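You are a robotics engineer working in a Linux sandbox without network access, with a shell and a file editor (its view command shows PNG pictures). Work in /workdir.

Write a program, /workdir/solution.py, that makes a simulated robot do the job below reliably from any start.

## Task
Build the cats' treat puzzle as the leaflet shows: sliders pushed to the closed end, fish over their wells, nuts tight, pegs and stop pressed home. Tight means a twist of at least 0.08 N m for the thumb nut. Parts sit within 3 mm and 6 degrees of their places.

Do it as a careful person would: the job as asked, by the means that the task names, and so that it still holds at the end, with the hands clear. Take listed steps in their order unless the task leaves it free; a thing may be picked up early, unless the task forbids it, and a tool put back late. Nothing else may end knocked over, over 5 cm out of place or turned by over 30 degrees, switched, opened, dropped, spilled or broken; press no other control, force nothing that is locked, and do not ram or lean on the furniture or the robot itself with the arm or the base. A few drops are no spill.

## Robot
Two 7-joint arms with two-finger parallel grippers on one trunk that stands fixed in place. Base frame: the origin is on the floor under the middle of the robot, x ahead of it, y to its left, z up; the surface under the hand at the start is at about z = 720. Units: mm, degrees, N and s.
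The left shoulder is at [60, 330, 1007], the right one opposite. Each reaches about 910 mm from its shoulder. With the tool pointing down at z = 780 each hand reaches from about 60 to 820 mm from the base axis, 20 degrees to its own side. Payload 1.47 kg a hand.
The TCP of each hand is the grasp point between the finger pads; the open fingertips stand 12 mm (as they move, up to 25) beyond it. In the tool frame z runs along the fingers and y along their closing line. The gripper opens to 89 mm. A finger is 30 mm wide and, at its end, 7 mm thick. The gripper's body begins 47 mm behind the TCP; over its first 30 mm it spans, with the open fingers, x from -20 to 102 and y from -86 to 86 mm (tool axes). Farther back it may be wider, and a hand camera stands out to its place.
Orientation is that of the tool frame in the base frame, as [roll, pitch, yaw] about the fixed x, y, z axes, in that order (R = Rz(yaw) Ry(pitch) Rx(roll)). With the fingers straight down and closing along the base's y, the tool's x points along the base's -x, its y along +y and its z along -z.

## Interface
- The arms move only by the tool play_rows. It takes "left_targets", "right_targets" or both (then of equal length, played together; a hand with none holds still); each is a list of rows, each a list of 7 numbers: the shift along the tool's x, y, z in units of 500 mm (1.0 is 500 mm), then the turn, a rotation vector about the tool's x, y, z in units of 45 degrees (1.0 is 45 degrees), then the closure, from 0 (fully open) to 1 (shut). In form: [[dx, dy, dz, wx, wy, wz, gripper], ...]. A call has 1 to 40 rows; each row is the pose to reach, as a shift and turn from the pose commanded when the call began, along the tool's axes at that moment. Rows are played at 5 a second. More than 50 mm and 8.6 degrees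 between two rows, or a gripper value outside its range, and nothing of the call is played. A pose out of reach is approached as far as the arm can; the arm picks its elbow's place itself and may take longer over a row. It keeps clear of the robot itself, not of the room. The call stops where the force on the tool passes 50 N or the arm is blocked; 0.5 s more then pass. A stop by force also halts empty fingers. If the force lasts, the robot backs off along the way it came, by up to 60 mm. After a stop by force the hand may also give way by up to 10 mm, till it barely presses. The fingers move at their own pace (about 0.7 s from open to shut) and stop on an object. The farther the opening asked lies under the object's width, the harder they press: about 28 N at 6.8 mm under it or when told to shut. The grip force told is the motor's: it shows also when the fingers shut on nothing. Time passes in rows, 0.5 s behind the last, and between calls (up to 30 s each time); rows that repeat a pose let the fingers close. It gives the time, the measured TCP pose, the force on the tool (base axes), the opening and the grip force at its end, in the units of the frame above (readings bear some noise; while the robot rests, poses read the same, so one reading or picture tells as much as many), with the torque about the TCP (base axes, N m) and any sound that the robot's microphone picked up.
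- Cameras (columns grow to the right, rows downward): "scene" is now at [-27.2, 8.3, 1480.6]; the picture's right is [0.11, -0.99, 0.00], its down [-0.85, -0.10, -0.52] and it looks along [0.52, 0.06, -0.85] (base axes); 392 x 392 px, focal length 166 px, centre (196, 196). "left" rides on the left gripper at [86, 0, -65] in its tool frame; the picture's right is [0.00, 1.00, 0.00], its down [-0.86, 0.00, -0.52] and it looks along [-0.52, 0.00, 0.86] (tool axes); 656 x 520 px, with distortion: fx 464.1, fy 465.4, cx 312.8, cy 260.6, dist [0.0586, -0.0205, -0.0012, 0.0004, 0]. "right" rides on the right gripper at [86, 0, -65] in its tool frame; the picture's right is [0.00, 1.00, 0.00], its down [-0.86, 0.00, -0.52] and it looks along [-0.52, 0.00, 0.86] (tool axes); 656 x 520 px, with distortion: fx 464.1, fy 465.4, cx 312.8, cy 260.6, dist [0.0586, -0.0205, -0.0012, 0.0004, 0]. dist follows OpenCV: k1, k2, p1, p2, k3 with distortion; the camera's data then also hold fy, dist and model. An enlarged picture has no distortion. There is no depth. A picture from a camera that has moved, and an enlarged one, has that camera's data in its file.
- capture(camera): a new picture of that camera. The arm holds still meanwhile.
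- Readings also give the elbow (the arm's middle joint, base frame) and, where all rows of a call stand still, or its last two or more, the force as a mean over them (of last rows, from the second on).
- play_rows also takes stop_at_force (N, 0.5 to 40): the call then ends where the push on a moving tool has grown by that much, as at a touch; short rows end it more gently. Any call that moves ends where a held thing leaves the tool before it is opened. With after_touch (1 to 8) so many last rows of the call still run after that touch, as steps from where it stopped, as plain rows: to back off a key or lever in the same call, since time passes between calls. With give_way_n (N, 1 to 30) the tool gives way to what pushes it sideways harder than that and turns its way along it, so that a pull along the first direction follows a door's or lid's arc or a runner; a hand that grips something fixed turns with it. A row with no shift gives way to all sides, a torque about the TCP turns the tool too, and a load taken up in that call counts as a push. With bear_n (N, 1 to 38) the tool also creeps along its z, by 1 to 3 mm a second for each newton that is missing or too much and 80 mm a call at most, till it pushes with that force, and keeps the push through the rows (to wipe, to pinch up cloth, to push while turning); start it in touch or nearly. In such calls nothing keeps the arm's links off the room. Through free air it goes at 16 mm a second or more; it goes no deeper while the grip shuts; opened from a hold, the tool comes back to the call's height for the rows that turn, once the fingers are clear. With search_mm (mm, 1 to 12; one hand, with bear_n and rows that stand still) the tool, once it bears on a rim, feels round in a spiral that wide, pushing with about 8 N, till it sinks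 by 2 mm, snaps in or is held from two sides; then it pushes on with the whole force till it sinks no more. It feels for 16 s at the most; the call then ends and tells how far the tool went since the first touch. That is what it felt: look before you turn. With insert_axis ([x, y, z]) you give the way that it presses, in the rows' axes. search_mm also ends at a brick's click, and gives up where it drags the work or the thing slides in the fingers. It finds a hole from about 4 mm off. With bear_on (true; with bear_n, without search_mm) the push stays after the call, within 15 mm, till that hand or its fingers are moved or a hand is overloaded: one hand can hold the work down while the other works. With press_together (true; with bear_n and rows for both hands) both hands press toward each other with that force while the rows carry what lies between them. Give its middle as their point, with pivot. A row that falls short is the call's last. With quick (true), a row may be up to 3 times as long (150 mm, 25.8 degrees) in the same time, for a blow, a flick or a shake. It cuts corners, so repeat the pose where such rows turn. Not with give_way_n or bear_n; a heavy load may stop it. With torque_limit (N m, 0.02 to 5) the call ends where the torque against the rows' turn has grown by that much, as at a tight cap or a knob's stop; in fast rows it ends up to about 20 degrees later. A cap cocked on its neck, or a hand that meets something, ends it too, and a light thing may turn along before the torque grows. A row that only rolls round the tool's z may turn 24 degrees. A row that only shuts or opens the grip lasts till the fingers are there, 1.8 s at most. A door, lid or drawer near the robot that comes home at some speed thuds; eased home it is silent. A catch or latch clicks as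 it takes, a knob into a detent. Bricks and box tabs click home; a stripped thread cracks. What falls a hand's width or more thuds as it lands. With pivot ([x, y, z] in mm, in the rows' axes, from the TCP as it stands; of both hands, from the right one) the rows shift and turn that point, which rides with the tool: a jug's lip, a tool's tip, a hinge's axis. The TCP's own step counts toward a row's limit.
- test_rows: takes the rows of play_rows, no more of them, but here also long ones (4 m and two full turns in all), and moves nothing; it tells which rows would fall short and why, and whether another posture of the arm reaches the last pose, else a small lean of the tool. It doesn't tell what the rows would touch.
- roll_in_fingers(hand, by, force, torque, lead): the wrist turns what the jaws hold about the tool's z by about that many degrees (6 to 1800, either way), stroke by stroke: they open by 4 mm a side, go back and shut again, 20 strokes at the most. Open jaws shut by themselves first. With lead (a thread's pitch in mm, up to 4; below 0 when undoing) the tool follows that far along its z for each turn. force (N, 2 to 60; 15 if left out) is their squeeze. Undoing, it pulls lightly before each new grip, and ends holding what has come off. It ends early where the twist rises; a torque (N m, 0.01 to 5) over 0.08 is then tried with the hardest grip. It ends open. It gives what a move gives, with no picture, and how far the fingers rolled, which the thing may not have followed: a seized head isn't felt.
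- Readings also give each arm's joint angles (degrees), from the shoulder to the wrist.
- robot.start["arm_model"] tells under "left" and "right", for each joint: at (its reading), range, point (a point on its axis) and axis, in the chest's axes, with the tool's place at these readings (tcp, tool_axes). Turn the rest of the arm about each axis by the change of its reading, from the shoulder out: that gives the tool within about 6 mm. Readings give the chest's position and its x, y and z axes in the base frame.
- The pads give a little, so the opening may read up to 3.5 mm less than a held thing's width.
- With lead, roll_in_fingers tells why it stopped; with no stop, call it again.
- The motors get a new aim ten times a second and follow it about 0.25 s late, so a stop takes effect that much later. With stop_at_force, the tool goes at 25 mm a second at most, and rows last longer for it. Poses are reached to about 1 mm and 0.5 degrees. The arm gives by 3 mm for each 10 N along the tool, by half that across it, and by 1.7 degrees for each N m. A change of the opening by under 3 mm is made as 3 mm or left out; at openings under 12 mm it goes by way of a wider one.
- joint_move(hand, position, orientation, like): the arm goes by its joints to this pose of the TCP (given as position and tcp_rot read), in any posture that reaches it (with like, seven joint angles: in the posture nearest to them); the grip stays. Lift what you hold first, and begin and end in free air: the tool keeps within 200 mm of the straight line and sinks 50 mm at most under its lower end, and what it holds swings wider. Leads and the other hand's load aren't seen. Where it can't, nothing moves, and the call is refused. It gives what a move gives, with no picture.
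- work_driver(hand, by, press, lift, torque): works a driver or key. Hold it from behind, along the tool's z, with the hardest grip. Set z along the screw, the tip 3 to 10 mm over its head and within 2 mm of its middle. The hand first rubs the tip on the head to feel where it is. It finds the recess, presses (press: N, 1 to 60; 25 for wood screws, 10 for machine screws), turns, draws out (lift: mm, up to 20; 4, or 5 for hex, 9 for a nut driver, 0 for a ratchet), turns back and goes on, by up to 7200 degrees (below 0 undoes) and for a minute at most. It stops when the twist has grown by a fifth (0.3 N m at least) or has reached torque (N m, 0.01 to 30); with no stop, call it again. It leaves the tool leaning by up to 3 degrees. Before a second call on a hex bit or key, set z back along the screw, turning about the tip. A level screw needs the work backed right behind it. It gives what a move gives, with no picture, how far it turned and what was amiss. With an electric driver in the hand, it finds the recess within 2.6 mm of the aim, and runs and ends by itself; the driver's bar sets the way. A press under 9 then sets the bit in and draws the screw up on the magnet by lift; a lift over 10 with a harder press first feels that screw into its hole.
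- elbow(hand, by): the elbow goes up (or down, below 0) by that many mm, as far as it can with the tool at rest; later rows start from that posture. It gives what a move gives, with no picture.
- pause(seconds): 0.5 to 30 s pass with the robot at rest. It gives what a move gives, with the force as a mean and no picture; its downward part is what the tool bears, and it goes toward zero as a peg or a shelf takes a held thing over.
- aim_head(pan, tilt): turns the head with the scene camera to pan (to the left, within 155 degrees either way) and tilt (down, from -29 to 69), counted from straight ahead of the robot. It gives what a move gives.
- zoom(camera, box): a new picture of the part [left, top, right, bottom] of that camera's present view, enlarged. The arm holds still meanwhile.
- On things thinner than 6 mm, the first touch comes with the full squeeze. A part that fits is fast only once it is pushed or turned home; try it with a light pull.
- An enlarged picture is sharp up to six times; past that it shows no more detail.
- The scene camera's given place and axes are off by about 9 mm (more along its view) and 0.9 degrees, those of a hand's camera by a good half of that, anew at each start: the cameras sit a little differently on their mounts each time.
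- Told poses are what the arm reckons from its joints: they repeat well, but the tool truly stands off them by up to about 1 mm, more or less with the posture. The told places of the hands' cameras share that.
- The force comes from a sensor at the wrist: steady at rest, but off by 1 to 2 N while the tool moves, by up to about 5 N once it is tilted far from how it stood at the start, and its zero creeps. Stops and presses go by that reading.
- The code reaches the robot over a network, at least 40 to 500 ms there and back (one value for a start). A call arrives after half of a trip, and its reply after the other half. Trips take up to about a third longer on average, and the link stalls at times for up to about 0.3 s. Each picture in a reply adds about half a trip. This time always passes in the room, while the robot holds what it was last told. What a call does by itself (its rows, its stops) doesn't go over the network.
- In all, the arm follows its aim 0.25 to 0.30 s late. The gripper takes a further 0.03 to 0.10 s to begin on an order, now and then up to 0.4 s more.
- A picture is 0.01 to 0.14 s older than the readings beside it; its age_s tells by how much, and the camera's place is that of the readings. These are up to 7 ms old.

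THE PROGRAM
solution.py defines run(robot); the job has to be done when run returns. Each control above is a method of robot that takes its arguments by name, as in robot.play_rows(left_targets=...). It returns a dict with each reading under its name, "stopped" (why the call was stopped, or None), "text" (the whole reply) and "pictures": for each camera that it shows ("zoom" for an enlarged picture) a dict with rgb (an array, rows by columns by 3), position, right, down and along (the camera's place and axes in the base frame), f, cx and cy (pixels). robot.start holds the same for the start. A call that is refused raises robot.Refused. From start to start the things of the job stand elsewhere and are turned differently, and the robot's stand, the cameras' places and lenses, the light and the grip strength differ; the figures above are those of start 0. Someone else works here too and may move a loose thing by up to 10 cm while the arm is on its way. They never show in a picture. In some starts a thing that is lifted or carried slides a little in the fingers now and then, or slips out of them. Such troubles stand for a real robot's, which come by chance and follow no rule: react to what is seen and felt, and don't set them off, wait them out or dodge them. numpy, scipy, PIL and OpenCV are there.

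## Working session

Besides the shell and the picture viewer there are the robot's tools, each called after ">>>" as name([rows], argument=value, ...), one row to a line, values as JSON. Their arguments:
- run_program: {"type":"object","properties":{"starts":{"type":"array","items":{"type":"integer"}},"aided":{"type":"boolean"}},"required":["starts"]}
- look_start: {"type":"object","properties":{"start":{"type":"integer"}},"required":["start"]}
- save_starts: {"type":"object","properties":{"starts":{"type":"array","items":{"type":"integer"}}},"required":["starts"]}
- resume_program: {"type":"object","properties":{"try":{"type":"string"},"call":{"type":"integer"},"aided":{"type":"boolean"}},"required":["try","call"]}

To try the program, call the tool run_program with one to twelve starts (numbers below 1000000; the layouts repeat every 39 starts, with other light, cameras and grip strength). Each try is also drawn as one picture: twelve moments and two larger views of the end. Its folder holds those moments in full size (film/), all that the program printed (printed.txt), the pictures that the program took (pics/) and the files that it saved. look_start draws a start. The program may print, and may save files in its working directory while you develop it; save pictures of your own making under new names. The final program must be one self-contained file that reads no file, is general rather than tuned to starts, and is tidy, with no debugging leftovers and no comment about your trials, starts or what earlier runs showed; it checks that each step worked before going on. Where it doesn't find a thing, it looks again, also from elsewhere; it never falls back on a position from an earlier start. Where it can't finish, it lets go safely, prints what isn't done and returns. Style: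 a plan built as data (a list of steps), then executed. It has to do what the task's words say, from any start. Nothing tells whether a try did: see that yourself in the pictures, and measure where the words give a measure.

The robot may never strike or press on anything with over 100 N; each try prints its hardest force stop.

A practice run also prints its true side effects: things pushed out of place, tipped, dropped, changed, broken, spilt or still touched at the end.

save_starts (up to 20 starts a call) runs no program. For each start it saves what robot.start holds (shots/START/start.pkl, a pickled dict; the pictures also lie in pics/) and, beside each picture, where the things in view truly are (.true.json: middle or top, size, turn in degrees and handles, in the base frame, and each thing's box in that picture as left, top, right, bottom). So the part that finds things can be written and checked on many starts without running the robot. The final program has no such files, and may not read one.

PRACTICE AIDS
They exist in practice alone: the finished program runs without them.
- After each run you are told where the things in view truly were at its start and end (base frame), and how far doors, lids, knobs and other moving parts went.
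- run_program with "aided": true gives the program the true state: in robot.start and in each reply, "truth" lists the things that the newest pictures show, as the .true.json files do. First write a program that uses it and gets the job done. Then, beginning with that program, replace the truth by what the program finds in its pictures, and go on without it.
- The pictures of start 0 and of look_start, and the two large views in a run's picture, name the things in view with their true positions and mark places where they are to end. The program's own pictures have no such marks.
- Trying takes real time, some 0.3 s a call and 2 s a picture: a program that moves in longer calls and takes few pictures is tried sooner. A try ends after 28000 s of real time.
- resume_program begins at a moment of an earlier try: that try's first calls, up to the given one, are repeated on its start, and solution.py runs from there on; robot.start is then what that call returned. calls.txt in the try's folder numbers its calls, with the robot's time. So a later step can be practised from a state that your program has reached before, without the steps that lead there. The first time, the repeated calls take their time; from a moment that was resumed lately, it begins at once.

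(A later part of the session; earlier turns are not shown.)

View /workdir/runs/012_start1/film.png

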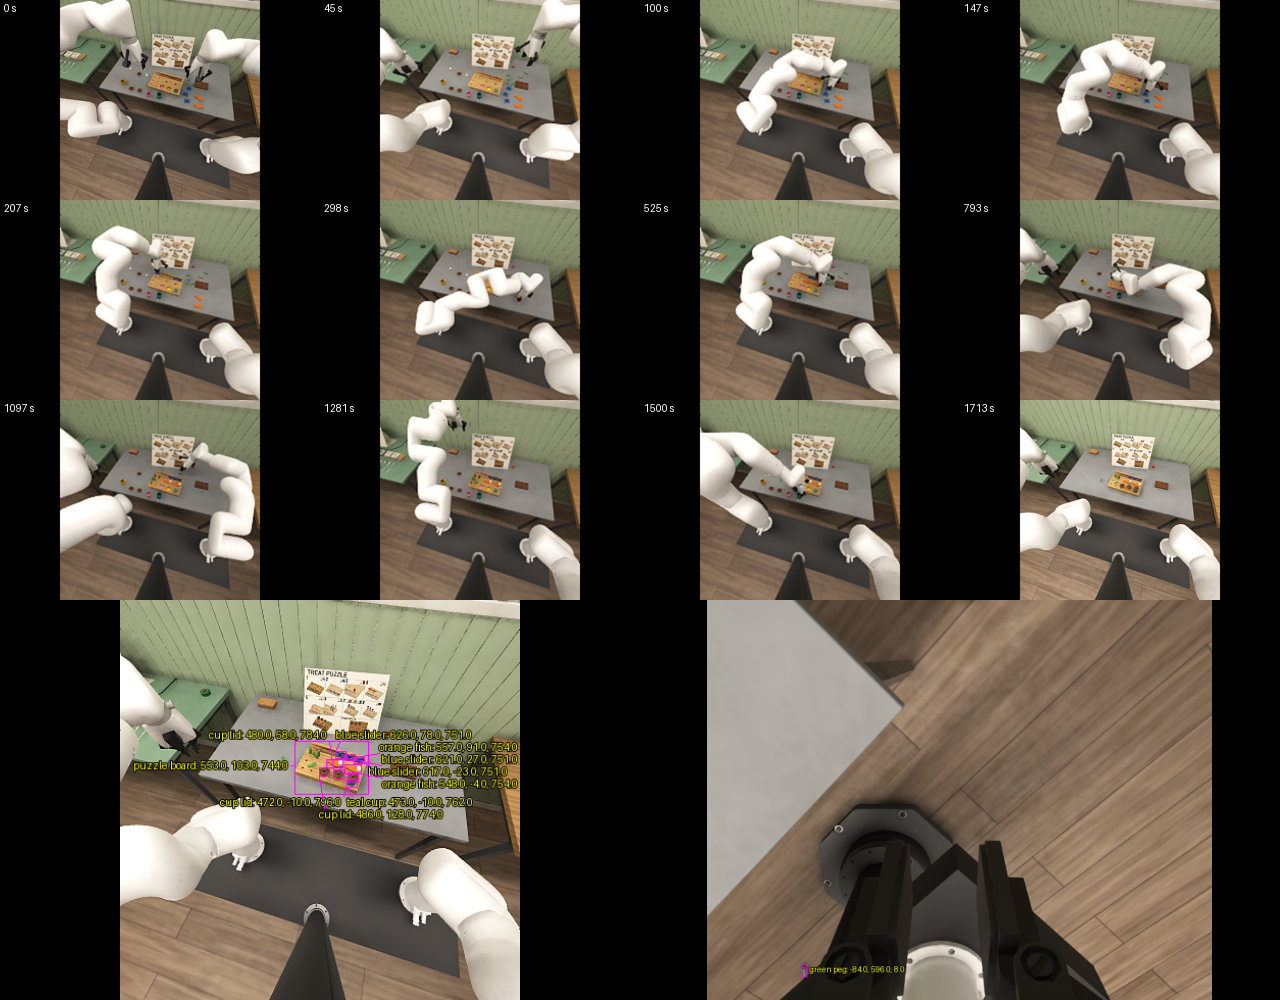

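```bash
cd /workdir; grep -E "^==|^>>|^ choose|^  held|^ survey|^  seen" runs/012_start1/log.txt | cut -c1-170
```

```text
 survey [554.8 100.7 720. ] 85.07490796178554 leaflet [798. 116. 720.] [array([ 1.7,  1.3,  4. ,  0.3, -0.1, -0.2]), array([  1.6,   1. , -12. ,  -0.4,   0.1,   0.2])] {}
== slider 1 to the closed end t=70 real=201
 choose slider [ 556.4 -134.6  736. ] q0.72 left board cost 1.3 lean 0 goal [640.1 217.8 736. ]
  seen q0.89 [-0.4  0.9  0. ] turn 0.2
  held q0.92/0.92 [-0.4  0.1 -0.4  0.   0.1  0.1] true-est [-0.3  0.7 -0.2]
>>    above -1.2
>>    short [-1.   0.1 -0.4  0.2 -0.1  0.1]
>>    inspect 0.46 1.0 [1.4 0.4 1.5 0.  0.  0. ]
== slider 2 to the closed end t=128 real=356
 choose slider [ 480.2 -111.8  736. ] q1.03 left board cost 0.3 lean 0 goal [639.9 219.4 736. ]
  seen q0.89 [0.5 0.5 0. ] turn 0.4
>> slider 2 to the closed end: the left hand did not arrive: stopped in row 2 (left hand): the held thing left the tool; the commanded pose is now the measured one
 choose slider [ 480.5 -111.5  736. ] q1.07 left board cost 0.3 lean 0 goal [639.9 219.4 736. ]
  seen q0.89 [0.  0.6 0. ] turn 0.1
  held q0.92/0.92 [ 0.8 -0.1 -0.8 -0.  -0.3  0.1] true-est [ 0.  -0.9  0.6]
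>>    above -1.6
>>    short [ 1.4 -0.3 -1.7  0.   0.1 -0.2]
>>    inspect 0.36 1.0 [-0.6  1.   1.3  0.   0.  -0. ]
== slider 3 to the closed end t=190 real=528
 choose slider [ 408.9 -133.5  736. ] q0.96 left board cost 0.5 lean 0 goal [640.7 218.1 736. ]
  seen q0.90 [0.3 0.7 0. ] turn 0.2
  held q0.88/0.88 [ 0.6  0.  -0.2 -0.  -0.2  5.9] true-est [-0.4 -0.9  0.3]
>>    above -1.5
>>    short [ 1.2  0.1 -1.6 -0.  -0.1 -0. ]
>>    inspect 0.25 1.0 [-1.3  1.1  2.9  0.   0.  -0. ]
== stop into its hole t=223 real=626
>> stop into its hole: no stop is in reach
>> stop into its hole: no stop is in reach
>> stop into its hole: no stop is in reach
== stop pressed home t=244 real=689
>>    pressed 20 -27.8 
>>    pressed 30 -27.7 
>>    pressed 40 -27.7 
== fish 1 on its stud t=257 real=721
 choose fish [ 382.6 -242.7  725. ] q0.51 left board cost 2.6 lean 0 goal [548.2 -33.9 750. ]
>>    the fish needed a closer look
 choose fish [ 383.6 -242.9  725. ] q0.93 left board cost 2.6 lean 0 goal [548.2 -33.9 750. ]
  seen q0.42 [0.  2.1 0. ] turn 0.8
  held q0.88/0.88 [ 1.7 -0.3 -0.6 -0.   0.5 -0.7] true-est [ 0.  -0.3  0.9]
>>    above -1.6
>>    inspect 0.84 0.96 [-0.  -0.5 -1.2  0.   0.  -0.3]
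== fish 2 on its stud t=291 real=822
 choose fish [ 470.3 -239.9  725. ] q0.90 left board cost 2.0 lean 0 goal [556.7  61.8 750. ]
  seen q0.58 [-1.  -0.9  0. ] turn 0.0
  held q0.82/0.82 [ 0.1 -0.2 -0.7  0.   0.4  0.2] true-est [-0.3  0.1  0.1]
>>    above -1.2
>>    inspect 0.86 0.95 [ 0.  -0.5 -1.   0.   0.  -0.1]
== nut 1 tight t=315 real=901
 choose nut [605.2 330.6 728. ] q0.59 left board cost 3.6 lean 0 goal [548.8 -33.1 760. ]
>>    the nut needed a closer look
 choose nut [604.3 330.9 728. ] q0.84 left board cost 3.6 lean 0 goal [548.8 -33.1 760. ]
  seen q0.91 [-0.1 -0.8  0. ] turn 0.0
  held q0.80/0.80 [-0.2  0.5 -0.2 -0.  -0.  -0. ] true-est [ 0.5 -0.3 -0.1]
>> nut 1 tight: the nut does not go in
  held q0.83/0.83 [-0.4  0.8 -0.5 -0.  -0.  -0. ] true-est [-0.3  0.4 -0.2]
 choose nut [604.2 330.1 728. ] q1.00 left board cost 3.6 lean 0 goal [549. -33. 760.]
  seen q0.90 [ 0.4 -0.7  0. ] turn 0.0
  held q0.80/0.80 [-0.1  0.5  0.  -0.1 -0.   0. ] true-est [ 0.4 -0.4 -0.1]
>>    above 5.6
>>    tight True
>>    inspect 0.92 0.88 [ 0.6 -0.4 -0.2  0.   0.   0. ]
== nut 2 tight t=528 real=1898
 choose nut [645.  538.3 728. ] q0.45 left board cost 3.7 lean 0 goal [554.3  62.8 760. ]
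>>    the nut needed a closer look
 choose nut [645.1 537.2 728. ] q0.86 left board cost 3.7 lean 0 goal [554.3  62.8 760. ]
  seen q0.83 [-0.4  0.5  0. ] turn 0.0
  held q0.75/0.75 [-0.9  0.2 -0.4  0.   0.2  0. ] true-est [ 0.2 -0.6  0.4]
>>    above 5.5
>>    tight True
>>    inspect 0.94 0.77 [ 0.6 -0.1  0.1  0.   0.   0. ]
== peg 1 into its hole t=711 real=2689
 choose peg [ 610.  -104.9  728. ] q1.01 right board cost 4.6 lean 60 goal [590.6 231.9 741. ]
  seen q0.86 [-1.  -1.2  0. ] turn 0.3
  held q0.74/0.74 [-1.9 -0.8 -0.3  0.3  0.9 -0. ] true-est [ 2.1  0.3 -2.4]
>>    above 3.7
>>    inspect 0.61 0.74 [ 0.7 -1.2  5.8  0.   0.  -0. ]
== peg 2 into its hole t=748 real=2786
 choose peg [ 809.1 -295.   728. ] q0.74 right board cost 1.7 lean 60 goal [539.5 236.1 741. ]
  seen q0.87 [-0.9  0.   0. ] turn 0.4
  held q0.86/0.86 [-2.2 -0.2 -0.3  0.2  1.  -0. ] true-est [ 0.6  0.9 -0.8]
>>    above 4.4
>>    inspect 0.82 0.55 [ 0.9 -0.4  6.4  0.   0.  -0. ]
== peg 3 into its hole t=788 real=2923
 choose peg [ 619.4 -165.   728. ] q1.07 right board cost 13.0 lean 60 goal [585.3 183.7 741. ]
  seen q0.82 [-0.8 -0.   0. ] turn 0.1
  held q0.84/0.84 [-2.5 -0.5 -0.5 -0.   0.8  0. ] true-est [ 1.   1.4 -1.3]
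>>    above -0.4
>> peg 3 into its hole: the right hand did not arrive: it fell short
 choose peg [ 666.8 -121.4  728. ] q1.08 left table cost 10.7 lean 115 goal [730.  64. 728.]
  seen q0.92 [0.2 1.2 0. ] turn 1.2
  held q0.90/0.90 [ 0.6 -0.1  0.1  0.3 -0.1  0. ] true-est [-0.4  0.5 -0.8]
 choose peg [730.  40. 728.] q1.00 right board cost 3.5 lean 60 goal [585.3 183.8 741. ]
  seen q0.87 [-1.9 -0.9  0. ] turn 0.1
>> peg 3 into its hole: the right hand did not arrive: it fell short
 choose peg [558.4 159.5 758. ] q0.59 right board cost 6.7 lean 35 goal [585.3 183.8 741. ]
>>    the peg needed a closer look
 choose peg [558.7 159.5 758. ] q0.75 right board cost 6.7 lean 35 goal [585.3 183.8 741. ]
  seen q0.69 [-0.6 -0.5  0. ] turn 0.1
>> peg 3 into its hole: the right hand did not arrive: it fell short
== peg 4 into its hole t=985 real=3644
 choose peg [ 727.3 -106.1  728. ] q1.01 left table cost 14.0 lean 135 goal [730.  96. 728.]
  seen q0.90 [0.2 0.2 0. ] turn 0.1
  held q0.80/0.80 [-0.1  0.2 -0.3 -0.   0.   0. ] true-est [-0.4 -0.1 -0.8]
 choose peg [730.  72. 728.] q1.00 right board cost 5.8 lean 35 goal [490.2 240.  741. ]
  seen q0.89 [-5.2 -1.9  0. ] turn 0.6
  held q0.75/0.75 [-0.6  0.2 -0.4  0.1  0.2 -0. ] true-est [ 0.  -0.5 -0.7]
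>>    above 3.5
>>    inspect 0.58 0.88 [-0.2  0.8  3.5  0.   0.  -0. ]
== peg 5 into its hole t=1071 real=3980
 choose peg [ 735.  -234.1  728. ] q1.08 right table cost 10.2 lean 115 goal [730. -48. 728.]
  seen q0.92 [-0.4 -1.5  0. ] turn 0.4
  held q0.88/0.88 [-0.8  0.3 -0.3  0.1  0.5 -0. ] true-est [ 0.2  1.1 -0.3]
 choose peg [730. -24. 728.] q1.00 left board cost 3.7 lean 60 goal [535.2 190.4 741. ]
  seen q0.86 [-2.   1.4  0. ] turn 0.2
  held q0.57/0.74 [ 2.7  0.1 -7.3 -0.1  2.1  0. ] true-est [-0.4 -1.5  6.1]
>>    above 2.1
>>    inspect 0.19 0.03 [ 2.9  0.6 -0.2  0.   0.   0. ]
== peg 6 into its hole t=1133 real=4182
>> peg 6 into its hole: no peg was found
>> peg 6 into its hole: no peg was found
>> peg 6 into its hole: no peg was found
== peg 1 pressed home t=1388 real=4843
>>    pressed 20 0.8 
>>    pressed 30 0.6 
>>    pressed 40 -0.2 
== peg 2 pressed home t=1409 real=4988
>>    pressed 20 2.0 
>>    pressed 30 2.9 
>>    pressed 40 -2.7 
== peg 3 pressed home t=1425 real=5118
>>    pressed 20 -2.5 
>>    pressed 30 -2.1 
>>    pressed 40 -1.9 
== peg 4 pressed home t=1440 real=5227
>>    pressed 20 2.8 
>>    pressed 30 3.2 
>>    pressed 40 -1.0 
>> peg 4 pressed home: the left hand did not arrive: it fell short
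>>    pressed 20 -27.4 
>>    pressed 30 -27.1 
>>    pressed 40 -27.2 
== peg 5 pressed home t=1469 real=5400
>>    pressed 20 -28.4 
>>    pressed 30 -28.3 
>>    pressed 40 -28.3 
== peg 6 pressed home t=1481 real=5450
>>    pressed 20 -27.9 
>>    pressed 30 -27.5 
>>    pressed 40 -27.6 
== teal cup into its recess t=1493 real=5494
 choose teal cup [380.5 127.6 747. ] q0.81 left board cost 0.8 lean 0 goal [472.8  -9.7 736. ]
  seen q0.78 [-0.4  0.2  0. ] turn 0.0
  held q0.91/0.91 [-0.6  0.1  0.4  0.1  0.1 -0. ] true-est [ 0.  -0.8  0.5]
>>    above -1.4
>>    inspect 0.78 0.66 [ 0.2 -0.2 -0.9  0.   0.  -0. ]
== yellow cup into its recess t=1527 real=5722
 choose yellow cup [438.1 526.5 741. ] q0.49 left board cost 0.8 lean 0 goal [479.7  59.7 736. ]
>>    the yellow cup needed a closer look
 choose yellow cup [437.9 526.2 741. ] q0.91 left board cost 0.8 lean 0 goal [479.7  59.7 736. ]
  seen q0.94 [ 0.9 -0.5  0. ] turn 0.0
  held q0.77/0.77 [ 0.1 -0.3  0.3  0.2  0.4 -0. ] true-est [ 0.3  1.5 -0.6]
>>    above -1.2
>>    inspect 0.49 0.91 [-0.8  0.3 -0.5  0.   0.   0. ]
== pink cup into its recess t=1566 real=5925
 choose pink cup [373.9 228.5 736. ] q0.82 right board cost 1.4 lean 0 goal [485.7 129.5 736. ]
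  seen q0.86 [-0.4 -1.5  0. ] turn 0.0
  held q0.79/0.79 [ 0.  -0.1  0.2  0.5 -0.1 -0. ] true-est [ 0.9  1.7 -0.6]
>>    above 1.3
>>    inspect 0.66 0.79 [-1.5  0.4 -5.4  0.   0.  -0. ]
== lid on the teal cup t=1610 real=6219
 choose lid [397.9 334.9 733.5] q0.80 right board cost 2.5 lean 20 goal [472.2 -10.  785. ]
  seen q0.91 [-0.4 -0.5  0. ] turn 0.0
  held q0.77/0.77 [-0.2  0.6  0.7 -0.2  0.1 -0. ] true-est [ 0.6  1.2 -1.4]
>>    above -1.3
>>    inspect 0.78 0.96 [-0.2  0.3 -0.4  0.   0.  -0. ]
== lid on the yellow cup t=1634 real=6347
 choose lid [397.4 423.4 733.5] q1.05 left board cost 2.6 lean 0 goal [479.   58.4 773. ]
  seen q0.88 [-0.5  0.9  0. ] turn 0.0
  held q0.69/0.74 [ 0.  -0.1  0.4 -0.1 -0.1 -0. ] true-est [-0.1 -0.9 -0.6]
>>    above -1.5
>>    inspect 0.88 0.94 [ 0.3 -1.  -1.   0.   0.   0. ]
== lid on the pink cup t=1668 real=6519
 choose lid [602.2 419.3 733.5] q0.90 left board cost 0.3 lean 0 goal [485.4 128.2 763. ]
  seen q0.88 [-0.6  0.1  0. ] turn 0.0
  held q0.52/0.62 [-0.3 -0.7  0.5  0.   0.  -0. ] true-est [-0.3 -0.9 -0.1]
>>    above -2.3
>>    inspect 0.9 0.97 [-0.2 -0.2 -1.1  0.   0.   0. ]
```

```bash
cd /workdir && grep -E "^==|^>>|^ choose|^  held|^ survey|^  seen" runs/012_start8/log.txt | cut -c1-150
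```

```text
 survey [601.5  48.6 720. ] -90.94391151149034 leaflet [842.  80. 720.] [array([ 1.9,  2. , -5.1, -0.7,  0.1, -0.2]), array([0.2, 5.3, 5.4, 0.2, 0. , 
== slider 1 to the closed end t=70 real=198
 choose slider [ 530.3 -160.7  736. ] q0.77 right board cost 0.1 lean 0 goal [524.4 -74.1 736. ]
  seen q0.90 [-0.9  3.4  0. ] turn 0.3
  held q0.88/0.88 [-0.6  1.2 -0.2  0.1  0.2 -0.3] true-est [ 0.6 -0.9 -0.4]
>>    above -2.2
>>    short [-0.6 -0.7 -2.3 -0.3  0.1 -0.3]
>>    inspect 0.49 1.0 [ 0.4  0.1 -1.   0.   0.  -0. ]
== slider 2 to the closed end t=126 real=381
 choose slider [ 432.  -171.1  736. ] q1.04 right board cost 0.4 lean 0 goal [524.2 -73.4 736. ]
  seen q0.89 [0.4 0.1 0. ] turn 0.0
  held q0.92/0.92 [-0.5  0.4  0.5  0.   0.   0. ] true-est [ 0.2 -0.4 -0.6]
>>    above -0.6
>>    short [-0.6 -0.1 -0.4  0.1  0.1 -0. ]
>>    inspect 0.51 1.0 [ 0.7 -0.6 -0.7  0.   0.  -0. ]
== slider 3 to the closed end t=160 real=480
 choose slider [ 639.3 -162.1  736. ] q0.66 right board cost 0.2 lean 0 goal [524.  -73.6 736. ]
  seen q0.85 [-1.5  0.8  0. ] turn 1.4
  held q0.90/0.90 [-0.3  0.9  0.4 -0.   0.  -0. ] true-est [ 0.9 -0.7 -0.4]
>> slider 3 to the closed end: the slider does not go in
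  held q0.83/0.83 [-0.5 -0.5  2.5  0.  -0.2 -5.2] true-est [1.1 0.5 0.1]
 choose slider [ 637.8 -161.2  736. ] q1.00 right board cost 0.2 lean 0 goal [523.9 -73.4 736. ]
  seen q0.89 [0.7 1.  0. ] turn 0.3
  held q0.91/0.91 [-0.3  0.3  0.5  0.  -0.  -0. ] true-est [ 0.1 -0.4 -0.7]
>>    above -0.6
>>    short [-0.7 -0.9 -0.3  0.1  0.1  0.1]
>>    inspect 0.4 1.0 [ 0.  -0.1  0.7  0.   0.   0. ]
== stop into its hole t=237 real=741
>> stop into its hole: no stop is in reach
>> stop into its hole: no stop is in reach
>> stop into its hole: no stop is in reach
== stop pressed home t=268 real=831
>>    pressed 20 -28.1 
>>    pressed 30 -27.7 
>>    pressed 40 -27.8 
== fish 1 on its stud t=281 real=867
 choose fish [ 543.  -266.7  725. ] q0.94 right board cost 4.3 lean 20 goal [598.9 184.1 750. ]
  seen q0.73 [-1.4  0.5  0. ] turn 0.8
  held q0.80/0.80 [ 0.9 -0.7 -1.  -0.  -0.4  1. ] true-est [0.3 0.1 0.4]
>>    above -1.5
>>    inspect 0.89 0.97 [-0.   0.4 -1.1  0.   0.   0.1]
== fish 2 on its stud t=305 real=943
 choose fish [ 435.9 -265.6  725. ] q0.68 right board cost 2.4 lean 0 goal [597.2  88.6 750. ]
  seen q0.46 [1.6 2.4 0. ] turn 0.2
  held q0.84/0.84 [ 1.5  1.4  0.3 -0.   0.5 -0.8] true-est [-1.  -1.6 -0.1]
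>>    above -1.0
>>    inspect 0.86 0.96 [ 0.2 -0.1 -0.4  0.   0.   0.1]
== nut 1 tight t=334 real=1031
 choose nut [747.7 280.  728. ] q0.65 left board cost 4.7 lean 0 goal [600.5 184.1 760. ]
  seen q0.83 [-1.7  0.5  0. ] turn 0.0
  held q0.72/0.74 [0.4 0.  0.1 0.  0.1 0. ] true-est [ 0.3  0.2 -0.3]
>>    above 5.9
>>    tight True
>>    inspect 0.94 0.74 [-0.1 -0.2  0.9  0.   0.   0. ]
== nut 2 tight t=520 real=1883
 choose nut [747.5 121.2 728. ] q0.77 left board cost 4.7 lean 0 goal [598.   87.9 760. ]
  seen q0.90 [-1.2 -1.5  0. ] turn 0.0
  held q0.63/0.67 [-0.5  0.1  0.5  0.   0.1  0. ] true-est [ 0.6  0.6 -1.2]
>>    above 6.3
>>    tight True
>>    inspect 0.93 0.83 [-0.1  0.   1.   0.   0.   0. ]
== peg 1 into its hole t=700 real=2729
 choose peg [ 596.2 -380.9  728. ] q0.71 right board cost 3.4 lean 60 goal [672.  -36.6 741. ]
  seen q0.86 [ 0.5 -0.4  0. ] turn 0.3
  held q0.82/0.82 [-1.8  1.   0.  -0.3  1.4  0. ] true-est [ 1.7 -0.8 -0.6]
>>    above 3.5
>>    inspect 0.67 0.61 [-1.2  1.   6.2  0.   0.  -0. ]
== peg 2 into its hole t=739 real=2830
 choose peg [ 779.2 -411.1  728. ] q0.79 right board cost 1.4 lean 60 goal [670.  -83.4 741. ]
  seen q0.86 [ 0.2 -1.5  0. ] turn 0.1
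  held q0.85/0.85 [-0.7  1.1  0.4 -0.1  1.   0. ] true-est [ 0.8 -0.9 -0.1]
>>    above -0.3
>>    inspect 0.72 0.65 [-1.5  0.5  0.3  0.   0.  -0. ]
== peg 3 into its hole t=798 real=3119
 choose peg [ 909.3 -243.9  728. ] q0.30 right board cost 15.0 lean 35 goal [620.2 -35.3 741. ]
>>    the peg needed a closer look
 choose peg [770.1  13.3 728. ] q0.97 right table cost 9.9 lean 115 goal [ 474.  -399.9  728. ]
  seen q0.92 [-0.3  1.4  0. ] turn 0.1
  held q0.71/0.79 [-0.5 -0.  -0.4  0.1  0.7 -0. ] true-est [ 0.3 -0.  -0.4]
 choose peg [ 474. -376.  728.] q1.00 right board cost 1.6 lean 60 goal [620.2 -35.3 741. ]
  seen q0.87 [-3.8  2.1  0. ] turn 0.7
  held q0.81/0.81 [-1.   0.8 -0.1 -0.5  0.4  0. ] true-est [ 1.8 -0.9 -1.6]
>>    above 1.0
>>    inspect 0.59 0.64 [-1.3  1.   6.4  0.   0.   0. ]
== peg 4 into its hole t=884 real=3489
 choose peg [ 730.5 -169.   728. ] q1.09 right table cost 7.6 lean 90 goal [ 450.1 -376.   728. ]
  seen q0.95 [-0.8  0.7  0. ] turn 0.5
  held q0.67/0.86 [ 0.   1.8 -2.3  0.1  3.  -0. ] true-est [ 1.4 -2.1  1.2]
 choose peg [ 474. -376.  728.] q1.00 right board cost 1.6 lean 60 goal [619.8 -82.7 741. ]
  seen q0.86 [ 2.7 -2.7  0. ] turn 0.9
  held q0.82/0.82 [-1.6  1.2 -0.3 -0.5  0.6  0. ] true-est [ 2.2 -1.3 -1.7]
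>>    above 0.8
>>    inspect 0.65 0.78 [-1.   1.3  5.3  0.   0.   0. ]
== peg 5 into its hole t=959 real=3873
 choose peg [ 785.8 -189.   728. ] q1.08 right table cost 10.7 lean 115 goal [ 474.  -399.9  728. ]
  seen q0.92 [-0.4 -1.1  0. ] turn 0.0
  held q0.84/0.84 [-0.4  0.4 -0.4  0.3  0.7 -0. ] true-est [ 0.1  0.2 -0.2]
 choose peg [ 474. -376.  728.] q1.00 right board cost 2.2 lean 60 goal [570.6 -35.  741. ]
  seen q0.89 [-2.7  2.1  0. ] turn 0.4
  held q0.74/0.74 [-0.8  0.5 -0.1 -0.2  0.5  0. ] true-est
>>    above 1.6
>>    inspect 0.6 0.67 [-1.3  0.9  5.   0.   0.  -0. ]
== peg 6 into its hole t=1036 real=4228
 choose peg [ 908.3 -244.3  728. ] q1.05 right table cost 14.2 lean 135 goal [ 474.  -399.9  728. ]
  seen q0.94 [-0.7 -0.1  0. ] turn 0.0
  held q0.75/0.75 [ 0.8  0.8  0.3  0.2 -0.3  0. ] true-est [0.3 0.3 1. ]
 choose peg [ 474. -376.  728.] q1.00 right board cost 2.4 lean 60 goal [570.5 -82.5 741. ]
  seen q0.87 [-2.9  2.   0. ] turn 0.2
  held q0.83/0.83 [-1.1  0.6 -0.2 -0.4  0.4  0. ] true-est [ 1.3 -0.2 -1.8]
>>    above 0.2
>>    inspect 0.65 0.72 [-1.1  0.8  5.   0.   0.  -0. ]
== peg 1 pressed home t=1114 real=4608
>>    pressed 20 2.5 
>>    pressed 30 2.8 
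>>    pressed 40 3.4 
>> peg 1 pressed home: the right hand did not arrive: it fell short
>>    pressed 20 3.6 
>>    pressed 30 3.3 
>>    pressed 40 -24.9 
== peg 2 pressed home t=1153 real=4850
>>    pressed 20 2.5 
>>    pressed 30 3.0 
>>    pressed 40 2.9 
== peg 3 pressed home t=1170 real=4982
>>    pressed 20 3.6 
>>    pressed 30 2.8 
>>    pressed 40 -24.6 
>> peg 3 pressed home: the right hand did not arrive: it fell short
>>    pressed 20 -24.9 
>>    pressed 30 -24.9 
>>    pressed 40 -24.9 
== peg 4 pressed home t=1200 real=5190
>>    pressed 20 3.3 
>>    pressed 30 -0.6 
>>    pressed 40 -26.9 
>> peg 4 pressed home: the right hand did not arrive: it fell short
>>    pressed 20 -27.1 
>>    pressed 30 -27.1 
>>    pressed 40 -27.1 
== peg 5 pressed home t=1229 real=5397
>>    pressed 20 3.8 
>>    pressed 30 0.6 snap
>> peg 5 pressed home: the right hand did not arrive: it fell short
>>    pressed 20 -1.5 
>>    pressed 30 -1.2 
>>    pressed 40 -1.1 
== peg 6 pressed home t=1258 real=5647
>>    pressed 20 3.2 
>>    pressed 30 3.1 
>>    pressed 40 -28.8 
== teal cup into its recess t=1273 real=5794
 choose teal cup [687.5 375.8 747. ] q1.06 left board cost 1.1 lean 0 goal [668.  170.9 736. ]
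  seen q0.84 [ 1.5 -1.5  0. ] turn 0.0
  held q0.91/0.91 [-0.9 -0.6 -0.3 -0.1  0.4 -0. ] true-est [ 1.5  0.9 -0.5]
>>    above -1.6
>>    inspect 0.91 0.61 [ 0.2  0.1 -1.   0.   0.  -0. ]
== yellow cup into its recess t=1307 real=5974
 choose yellow cup [435.2 -83.9 741. ] q0.57 left board cost 0.6 lean 0 goal [668.2  98.9 736. ]
>>    the yellow cup needed a closer look
 choose yellow cup [435.9 -83.  741. ] q0.77 left board cost 0.6 lean 0 goal [668.2  98.9 736. ]
  seen q0.95 [ 1.  -0.4  0. ] turn 0.0
  held q0.75/0.75 [-0.1 -0.1 -0.1 -0.   0.6 -0. ] true-est [-1.1 -0.9 -0.6]
>>    above -1.1
>>    inspect 0.93 0.99 [ 0.1  0.  -0.3  0.   0.   0. ]
== pink cup into its recess t=1342 real=6147
 choose pink cup [594.4 465.5 736. ] q1.03 left board cost 0.7 lean 0 goal [668.   28.8 736. ]
  seen q0.95 [2.1 0.3 0. ] turn 0.0
  held q0.76/0.76 [-0.2  0.4 -0.3 -0.5 -0.  -0. ] true-est [-1.1 -0.7  0.3]
>>    above -1.4
>>    inspect 0.87 0.79 [0.7 0.1 0.1 0.  0.  0. ]
== lid on the teal cup t=1370 real=6361
 choose lid [615.4 308.5 733.5] q0.90 left board cost 0.2 lean 0 goal [668.9 169.  785. ]
  seen q0.91 [0.5 0.5 0. ] turn 0.0
  held q0.81/0.81 [0.3 0.1 0.7 0.  0.1 0. ] true-est [ 0.4  0.2 -0.7]
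>>    above -1.2
>>    inspect 0.91 0.96 [ 0.5  0.7 -0.8  0.   0.  -0. ]
== lid on the yellow cup t=1396 real=6501
 choose lid [537.6 334.2 733.5] q0.97 left board cost 0.4 lean 0 goal [668.3  98.6 773. ]
  seen q0.89 [ 1.5 -0.6  0. ] turn 0.0
  held q0.58/0.63 [ 0.4  0.3  0.8  0.1 -0.   0. ] true-est [-0.6  1.2 -0.4]
>>    above -1.5
>>    inspect 0.85 0.96 [-0.2  0.7 -0.6  0.   0.  -0. ]
== lid on the pink cup t=1422 real=6663
 choose lid [434.2 339.9 733.5] q0.90 left board cost 1.3 lean 0 goal [667.6  29.  763. ]
  seen q0.91 [0.6 0.  0. ] turn 0.0
  held q0.61/0.66 [ 0.2 -0.1  1.2  0.  -0.  -0. ] true-est [ 0.   1.4 -0.6]
>>    above -1.1
>>    inspect 0.8 0.98 [-0.2  0.2 -0.6  0.   0.   0. ]
```

```bash
cd /workdir && grep -E "^==|^>>|^ choose|^  held|^ survey|^  seen" runs/012_start10/log.txt | cut -c1-150
```

```text
 survey [569.8 100.7 720. ] -89.98436920700146 leaflet [810.  60. 720.] [array([ 0.5,  0.9,  5.2,  0.1, -0.2,  0.2]), array([ 5.1, -1.4, -2.6, -0. , -
== slider 1 to the closed end t=72 real=203
 choose slider [407.4 -71.6 736. ] q0.79 right board cost 0.2 lean 0 goal [494.8 -23.4 736. ]
  seen q0.00 [0. 0. 0.] turn 0.0
>>    the slider is not where it was
 choose slider [ 531.2 -119.3  736. ] q0.94 right board cost 0.3 lean 0 goal [494.8 -23.4 736. ]
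  seen q0.63 [-0.9  0.1  0. ] turn 0.1
  held q0.89/0.89 [ 0.4  0.6  0.4 -0.  -0.   1.4] true-est [ 0.5 -0.6 -0.8]
>>    above -2.1
>>    short [-0.1 -0.1 -1.8 -0.2  0.1 -0.1]
>>    inspect 0.74 0.98 [-0.2  0.8  0.9  0.   0.   0. ]
== slider 2 to the closed end t=130 real=381
 choose slider [ 464.  -162.2  736. ] q0.97 right board cost 0.2 lean 0 goal [494.8 -22.7 736. ]
  seen q0.90 [-0.2  0.4  0. ] turn 0.3
  held q0.92/0.92 [ 0.2  0.2  0.1 -0.  -0.1  0.2] true-est [ 0.1 -0.3 -0.2]
>> slider 2 to the closed end: the slider does not go in
  held q0.77/0.77 [-1.1 -0.5  3.2  0.  -0.2 -7.7] true-est [ 0.2  0.6 -0.1]
 choose slider [ 463.7 -161.8  736. ] q1.00 right board cost 0.2 lean 0 goal [494.5 -22.5 736. ]
  seen q0.91 [0.6 0.6 0. ] turn 0.9
  held q0.91/0.91 [ 0.   0.3  0.3 -0.  -0.1  0.1] true-est [ 0.7 -0.8 -0.7]
>>    above -0.6
>>    short [-0.8 -0.4  0.3  0.   0.1 -0.2]
>>    inspect 0.43 0.99 [-1.  -0.3  1.4  0.   0.  -0. ]
== slider 3 to the closed end t=204 real=628
 choose slider [ 377.3 -143.3  736. ] q1.03 right board cost 1.1 lean 0 goal [494.6 -22.4 736. ]
  seen q0.94 [ 0.7 -0.2  0. ] turn 0.1
  held q0.91/0.91 [-0.1  0.1  0.5 -0.  -0.1  0.2] true-est [-0.2 -0.3 -0.3]
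>>    above -0.6
>>    short [-0.7 -0.5 -0.4  0.1  0.1  0.2]
>>    inspect 0.49 1.0 [-0.9 -0.2  1.   0.   0.   0. ]
== stop into its hole t=231 real=724
>> stop into its hole: no stop is in reach
>> stop into its hole: no stop is in reach
>> stop into its hole: no stop is in reach
== stop pressed home t=257 real=799
>>    pressed 20 -27.7 
>>    pressed 30 -27.7 
>>    pressed 40 -27.6 
== fish 1 on its stud t=268 real=831
 choose fish [ 534.4 -238.2  725. ] q0.87 right board cost 4.5 lean 20 goal [565.1 236.3 750. ]
  seen q0.69 [-1.4  0.7  0. ] turn 0.1
  held q0.85/0.85 [ 0.   0.2 -0.2  0.  -0.4 -0.3] true-est [ 0.3 -0.2 -0.3]
>>    above -1.1
>>    inspect 0.82 0.96 [ 0.1  0.4 -1.   0.   0.  -0.1]
== fish 2 on its stud t=289 real=901
 choose fish [ 411.6 -264.8  725. ] q0.64 left board cost 3.3 lean 0 goal [564.7 140.8 750. ]
  seen q0.50 [-0.8  0.4  0. ] turn 0.1
  held q0.82/0.82 [ 1.2  0.2 -0.5  0.  -0.1 -0. ] true-est [0.2 0.8 0.5]
>>    above -1.4
>>    inspect 0.83 0.95 [ 1.   0.2 -1.6  0.   0.   0.4]
== nut 1 tight t=329 real=1014
 choose nut [717.4 210.  728. ] q0.82 left board cost 4.0 lean 0 goal [565.  236.2 760. ]
  seen q0.88 [-1.3 -1.   0. ] turn 0.0
  held q0.84/0.84 [-0.6 -0.  -0.4 -0.   0.  -0. ] true-est [ 0.7  0.7 -0.4]
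>>    above 5.4
>>    tight True
>>    inspect 0.92 0.84 [-0.3  0.9  0.1  0.   0.  -0. ]
== nut 2 tight t=494 real=1783
 choose nut [724.6  96.8 728. ] q0.81 left board cost 4.2 lean 0 goal [562.4 139.1 760. ]
  seen q0.88 [-0.6 -0.2  0. ] turn 0.0
  held q0.91/0.91 [ 0.1  0.1  0.1 -0.1  0.1  0. ] true-est [0.9 0.4 0.3]
>>    above 5.8
>>    tight True
>>    inspect 0.93 0.78 [-0.6  0.3  0.4  0.   0.  -0. ]
== peg 1 into its hole t=674 real=2581
 choose peg [ 693.4 -111.5  728. ] q0.68 right board cost 2.3 lean 60 goal [640.9  13.7 741. ]
  seen q0.89 [-0.9  0.3  0. ] turn 0.7
  held q0.74/0.74 [-0.6  0.9  0.2  0.6  0.8 -0. ] true-est [ 0.7 -0.4 -1.5]
>>    above -0.1
>>    inspect 0.63 0.57 [-0.3  1.2  4.4  0.   0.  -0. ]
== peg 2 into its hole t=727 real=2788
 choose peg [ 792.5 -188.3  728. ] q0.70 right board cost 2.7 lean 60 goal [640.7 -31.8 741. ]
  seen q0.88 [-0.9 -0.9  0. ] turn 0.6
  held q0.70/0.84 [ 9.1  0.4 -6.3 -0.  -8.9 -0. ] true-est [ 1.3 -4.8  4.9]
>>    above 2.2
>>    inspect 0.14 0.0 [-2.3 -1.8  0.6  0.   0.   0. ]
== peg 3 into its hole t=758 real=2914
 choose peg [745.4 -79.5 728. ] q0.98 left board cost 4.6 lean 55 goal [591.2  14.2 741. ]
  seen q0.90 [ 0.3 -0.4  0. ] turn 1.2
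  held q0.78/0.78 [ 0.6  0.   0.8  0.2  1.5 -0. ] true-est [ 0.9  0.4 -0.7]
>>    above 3.5
>>    inspect 0.91 0.64 [ 0.5  0.8  4.8  0.   0.  -0. ]
== peg 4 into its hole t=795 real=3041
 choose peg [ 536.7 -342.5  728. ] q0.70 right board cost 2.7 lean 60 goal [590.5 -32.4 741. ]
  seen q0.86 [ 0.9 -0.6  0. ] turn 0.4
  held q0.75/0.75 [-2.   0.9  0.8  0.3  2.7 -0. ] true-est [ 0.7  0.1 -1.6]
>> peg 4 into its hole: the peg does not go in
  held q0.36/0.90 [-3.6 -0.   3.6 -0.1  8.2 -0. ] true-est [-1.1 -0.3 -0.3]
 choose peg [ 537.7 -343.2  728. ] q1.00 right board cost 2.0 lean 60 goal [590.7 -32.2 741. ]
  seen q0.88 [1.1 0.7 0. ] turn 0.1
  held q0.74/0.74 [-2.3  0.8  0.6  0.2  2.4 -0. ] true-est [ 1.2 -0.4 -1.9]
>> peg 4 into its hole: the peg does not go in
  held q0.24/0.89 [-4.2  0.1 -1.8 -0.1 11.  -0. ] true-est [ 2.2 -0.9  0.3]
 choose peg [ 538.8 -342.5  728. ] q1.00 right board cost 2.0 lean 60 goal [590.8 -32.3 741. ]
  seen q0.90 [ 3.1 -0.6  0. ] turn 0.2
  held q0.67/0.75 [-0.7  1.1  0.3  0.   0.9 -0. ] true-est [ 1.6 -0.4 -1.6]
>> peg 4 into its hole: the peg does not go in
  held q0.33/0.89 [-5.  -0.7 -2.   0.  12.7 -0. ] true-est [ 2.5 -1.   0.4]
== peg 5 into its hole t=929 real=3708
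 choose peg [ 541.9 -343.1  728. ] q1.00 right board cost 1.9 lean 60 goal [540.4  14.4 741. ]
  seen q0.91 [ 4.7 -0.2  0. ] turn 0.3
  held q0.79/0.79 [-0.7  0.6  0.1 -0.1  0.6  0. ] true-est [ 1.4 -0.1 -1.4]
>>    above 4.1
>>    inspect 0.91 0.58 [-0.2  0.6  3.8  0.   0.   0. ]
== peg 6 into its hole t=949 real=3809
 choose peg [ 571.1 -413.4  728. ] q1.06 right board cost 2.6 lean 60 goal [540.6 -32.8 741. ]
  seen q0.90 [-1.9 -0.4  0. ] turn 0.1
  held q0.74/0.74 [-1.   0.7  0.   0.6  0.7 -0. ] true-est [ 0.4 -0.3 -2. ]
>>    above 2.7
>>    inspect 0.91 0.66 [-0.5  0.4  3.8  0.   0.  -0. ]
== peg 1 pressed home t=982 real=3928
>>    pressed 20 2.6 
>>    pressed 30 3.3 
>>    pressed 40 3.5 
>> peg 1 pressed home: the right hand did not arrive: it fell short
>>    pressed 20 4.0 
>>    pressed 30 5.3 
>>    pressed 40 -24.5 
>> peg 1 pressed home: the right hand did not arrive: it fell short
>>    pressed 20 -24.8 
>>    pressed 30 -24.9 
>>    pressed 40 -24.9 
== peg 2 pressed home t=1030 real=4199
>>    pressed 20 -28.5 
>>    pressed 30 -28.1 
>>    pressed 40 -28.1 
== peg 3 pressed home t=1039 real=4221
>>    pressed 20 2.2 
>>    pressed 30 2.1 
>>    pressed 40 1.0 
>> peg 3 pressed home: the right hand did not arrive: it fell short
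>>    pressed 20 0.7 
>>    pressed 30 0.6 
>>    pressed 40 0.3 
== peg 4 pressed home t=1068 real=4450
>>    pressed 20 -26.9 
>>    pressed 30 -26.8 
>>    pressed 40 -26.9 
== peg 5 pressed home t=1078 real=4486
>>    pressed 20 2.0 
>>    pressed 30 1.7 
>>    pressed 40 1.6 
== peg 6 pressed home t=1091 real=4595
>>    pressed 20 -1.5 snap
== teal cup into its recess t=1098 real=4638
 choose teal cup [736.2 357.7 747. ] q0.84 left board cost 1.3 lean 0 goal [635.4 220.8 736. ]
  seen q0.76 [-0.5 -0.5  0. ] turn 0.0
  held q0.45/0.73 [ -2.5   0.1 -14.9   0.    4.    0. ] true-est [1.6 0.6 0.6]
>>    above -0.7
>>    inspect 0.88 0.67 [ 0.1  0.2 -1.5  0.   0.  -0. ]
== yellow cup into its recess t=1127 real=4752
 choose yellow cup [393.2 221.4 741. ] q0.44 left board cost 2.0 lean 0 goal [635.2 149.1 736. ]
>>    the yellow cup needed a closer look
 choose yellow cup [391.6 213.5 741. ] q0.68 left board cost 2.0 lean 0 goal [635.2 149.1 736. ]
  seen q0.76 [-0.6 -0.3  0. ] turn 0.0
  held q0.41/0.62 [-1.1 -0.7 -0.3  0.2 -0.9 -0. ] true-est [ 0.5  2.3 -0. ]
>>    above -3.0
>>    inspect 0.57 0.87 [ 2.1 -0.3 -5.6  0.   0.  -0. ]
== pink cup into its recess t=1176 real=5148
 choose pink cup [719.1 505.3 736. ] q0.77 left board cost 0.6 lean 0 goal [636.4  80.9 736. ]
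  seen q0.93 [-0.1 -0.6  0. ] turn 0.0
>> pink cup into its recess: the left hand did not arrive: stopped in row 1 (left hand): the held thing left the tool; the commanded pose is now the m
 choose pink cup [719.8 503.8 736. ] q1.05 left board cost 0.6 lean 0 goal [636.4  80.9 736. ]
  seen q0.94 [-0.2  0.5  0. ] turn 0.0
  held q0.71/0.73 [ 0.4  1.9 -1.  -0.5  0.1  0. ] true-est [-0.5 -0.8  0.3]
>>    above -1.3
>>    inspect 0.92 0.79 [-0.3  0.4 -0.9  0.   0.   0. ]
== lid on the teal cup t=1230 real=5382
 choose lid [587.9 381.  733.5] q0.95 left board cost 0.1 lean 0 goal [635.2 219.3 785. ]
  seen q0.91 [ 1.7 -0.9  0. ] turn 0.0
  held q0.85/0.85 [0.1 0.4 0.7 0.1 0.  0. ] true-est [-0.   1.3 -0.1]
>>    above -1.4
>>    inspect 0.84 0.96 [-0.4  0.2 -1.2  0.   0.  -0. ]
== lid on the yellow cup t=1253 real=5492
 choose lid [411.5 304.1 733.5] q0.97 left board cost 1.7 lean 0 goal [635.3 150.3 773. ]
  seen q0.92 [ 0.3 -0.   0. ] turn 0.0
  held q0.77/0.77 [-0.2 -0.   0.4 -0.   0.   0. ] true-est [0.4 0.1 0.5]
>>    above -3.2
>>    inspect 0.82 0.96 [-0.4 -0.9 -1.1  0.   0.   0. ]
== lid on the pink cup t=1288 real=5744
 choose lid [456.3 429.2 733.5] q0.80 left board cost 0.6 lean 0 goal [635.1  78.5 763. ]
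  seen q0.91 [-0.2 -1.6  0. ] turn 0.0
  held q0.79/0.79 [-0.   0.   0.8  0.3 -0.   0. ] true-est [-0.1  0.9  0.2]
>>    above -1.7
>>    inspect 0.87 0.98 [ 2.8  0.2 -0.9  0.   0.  -0. ]
```

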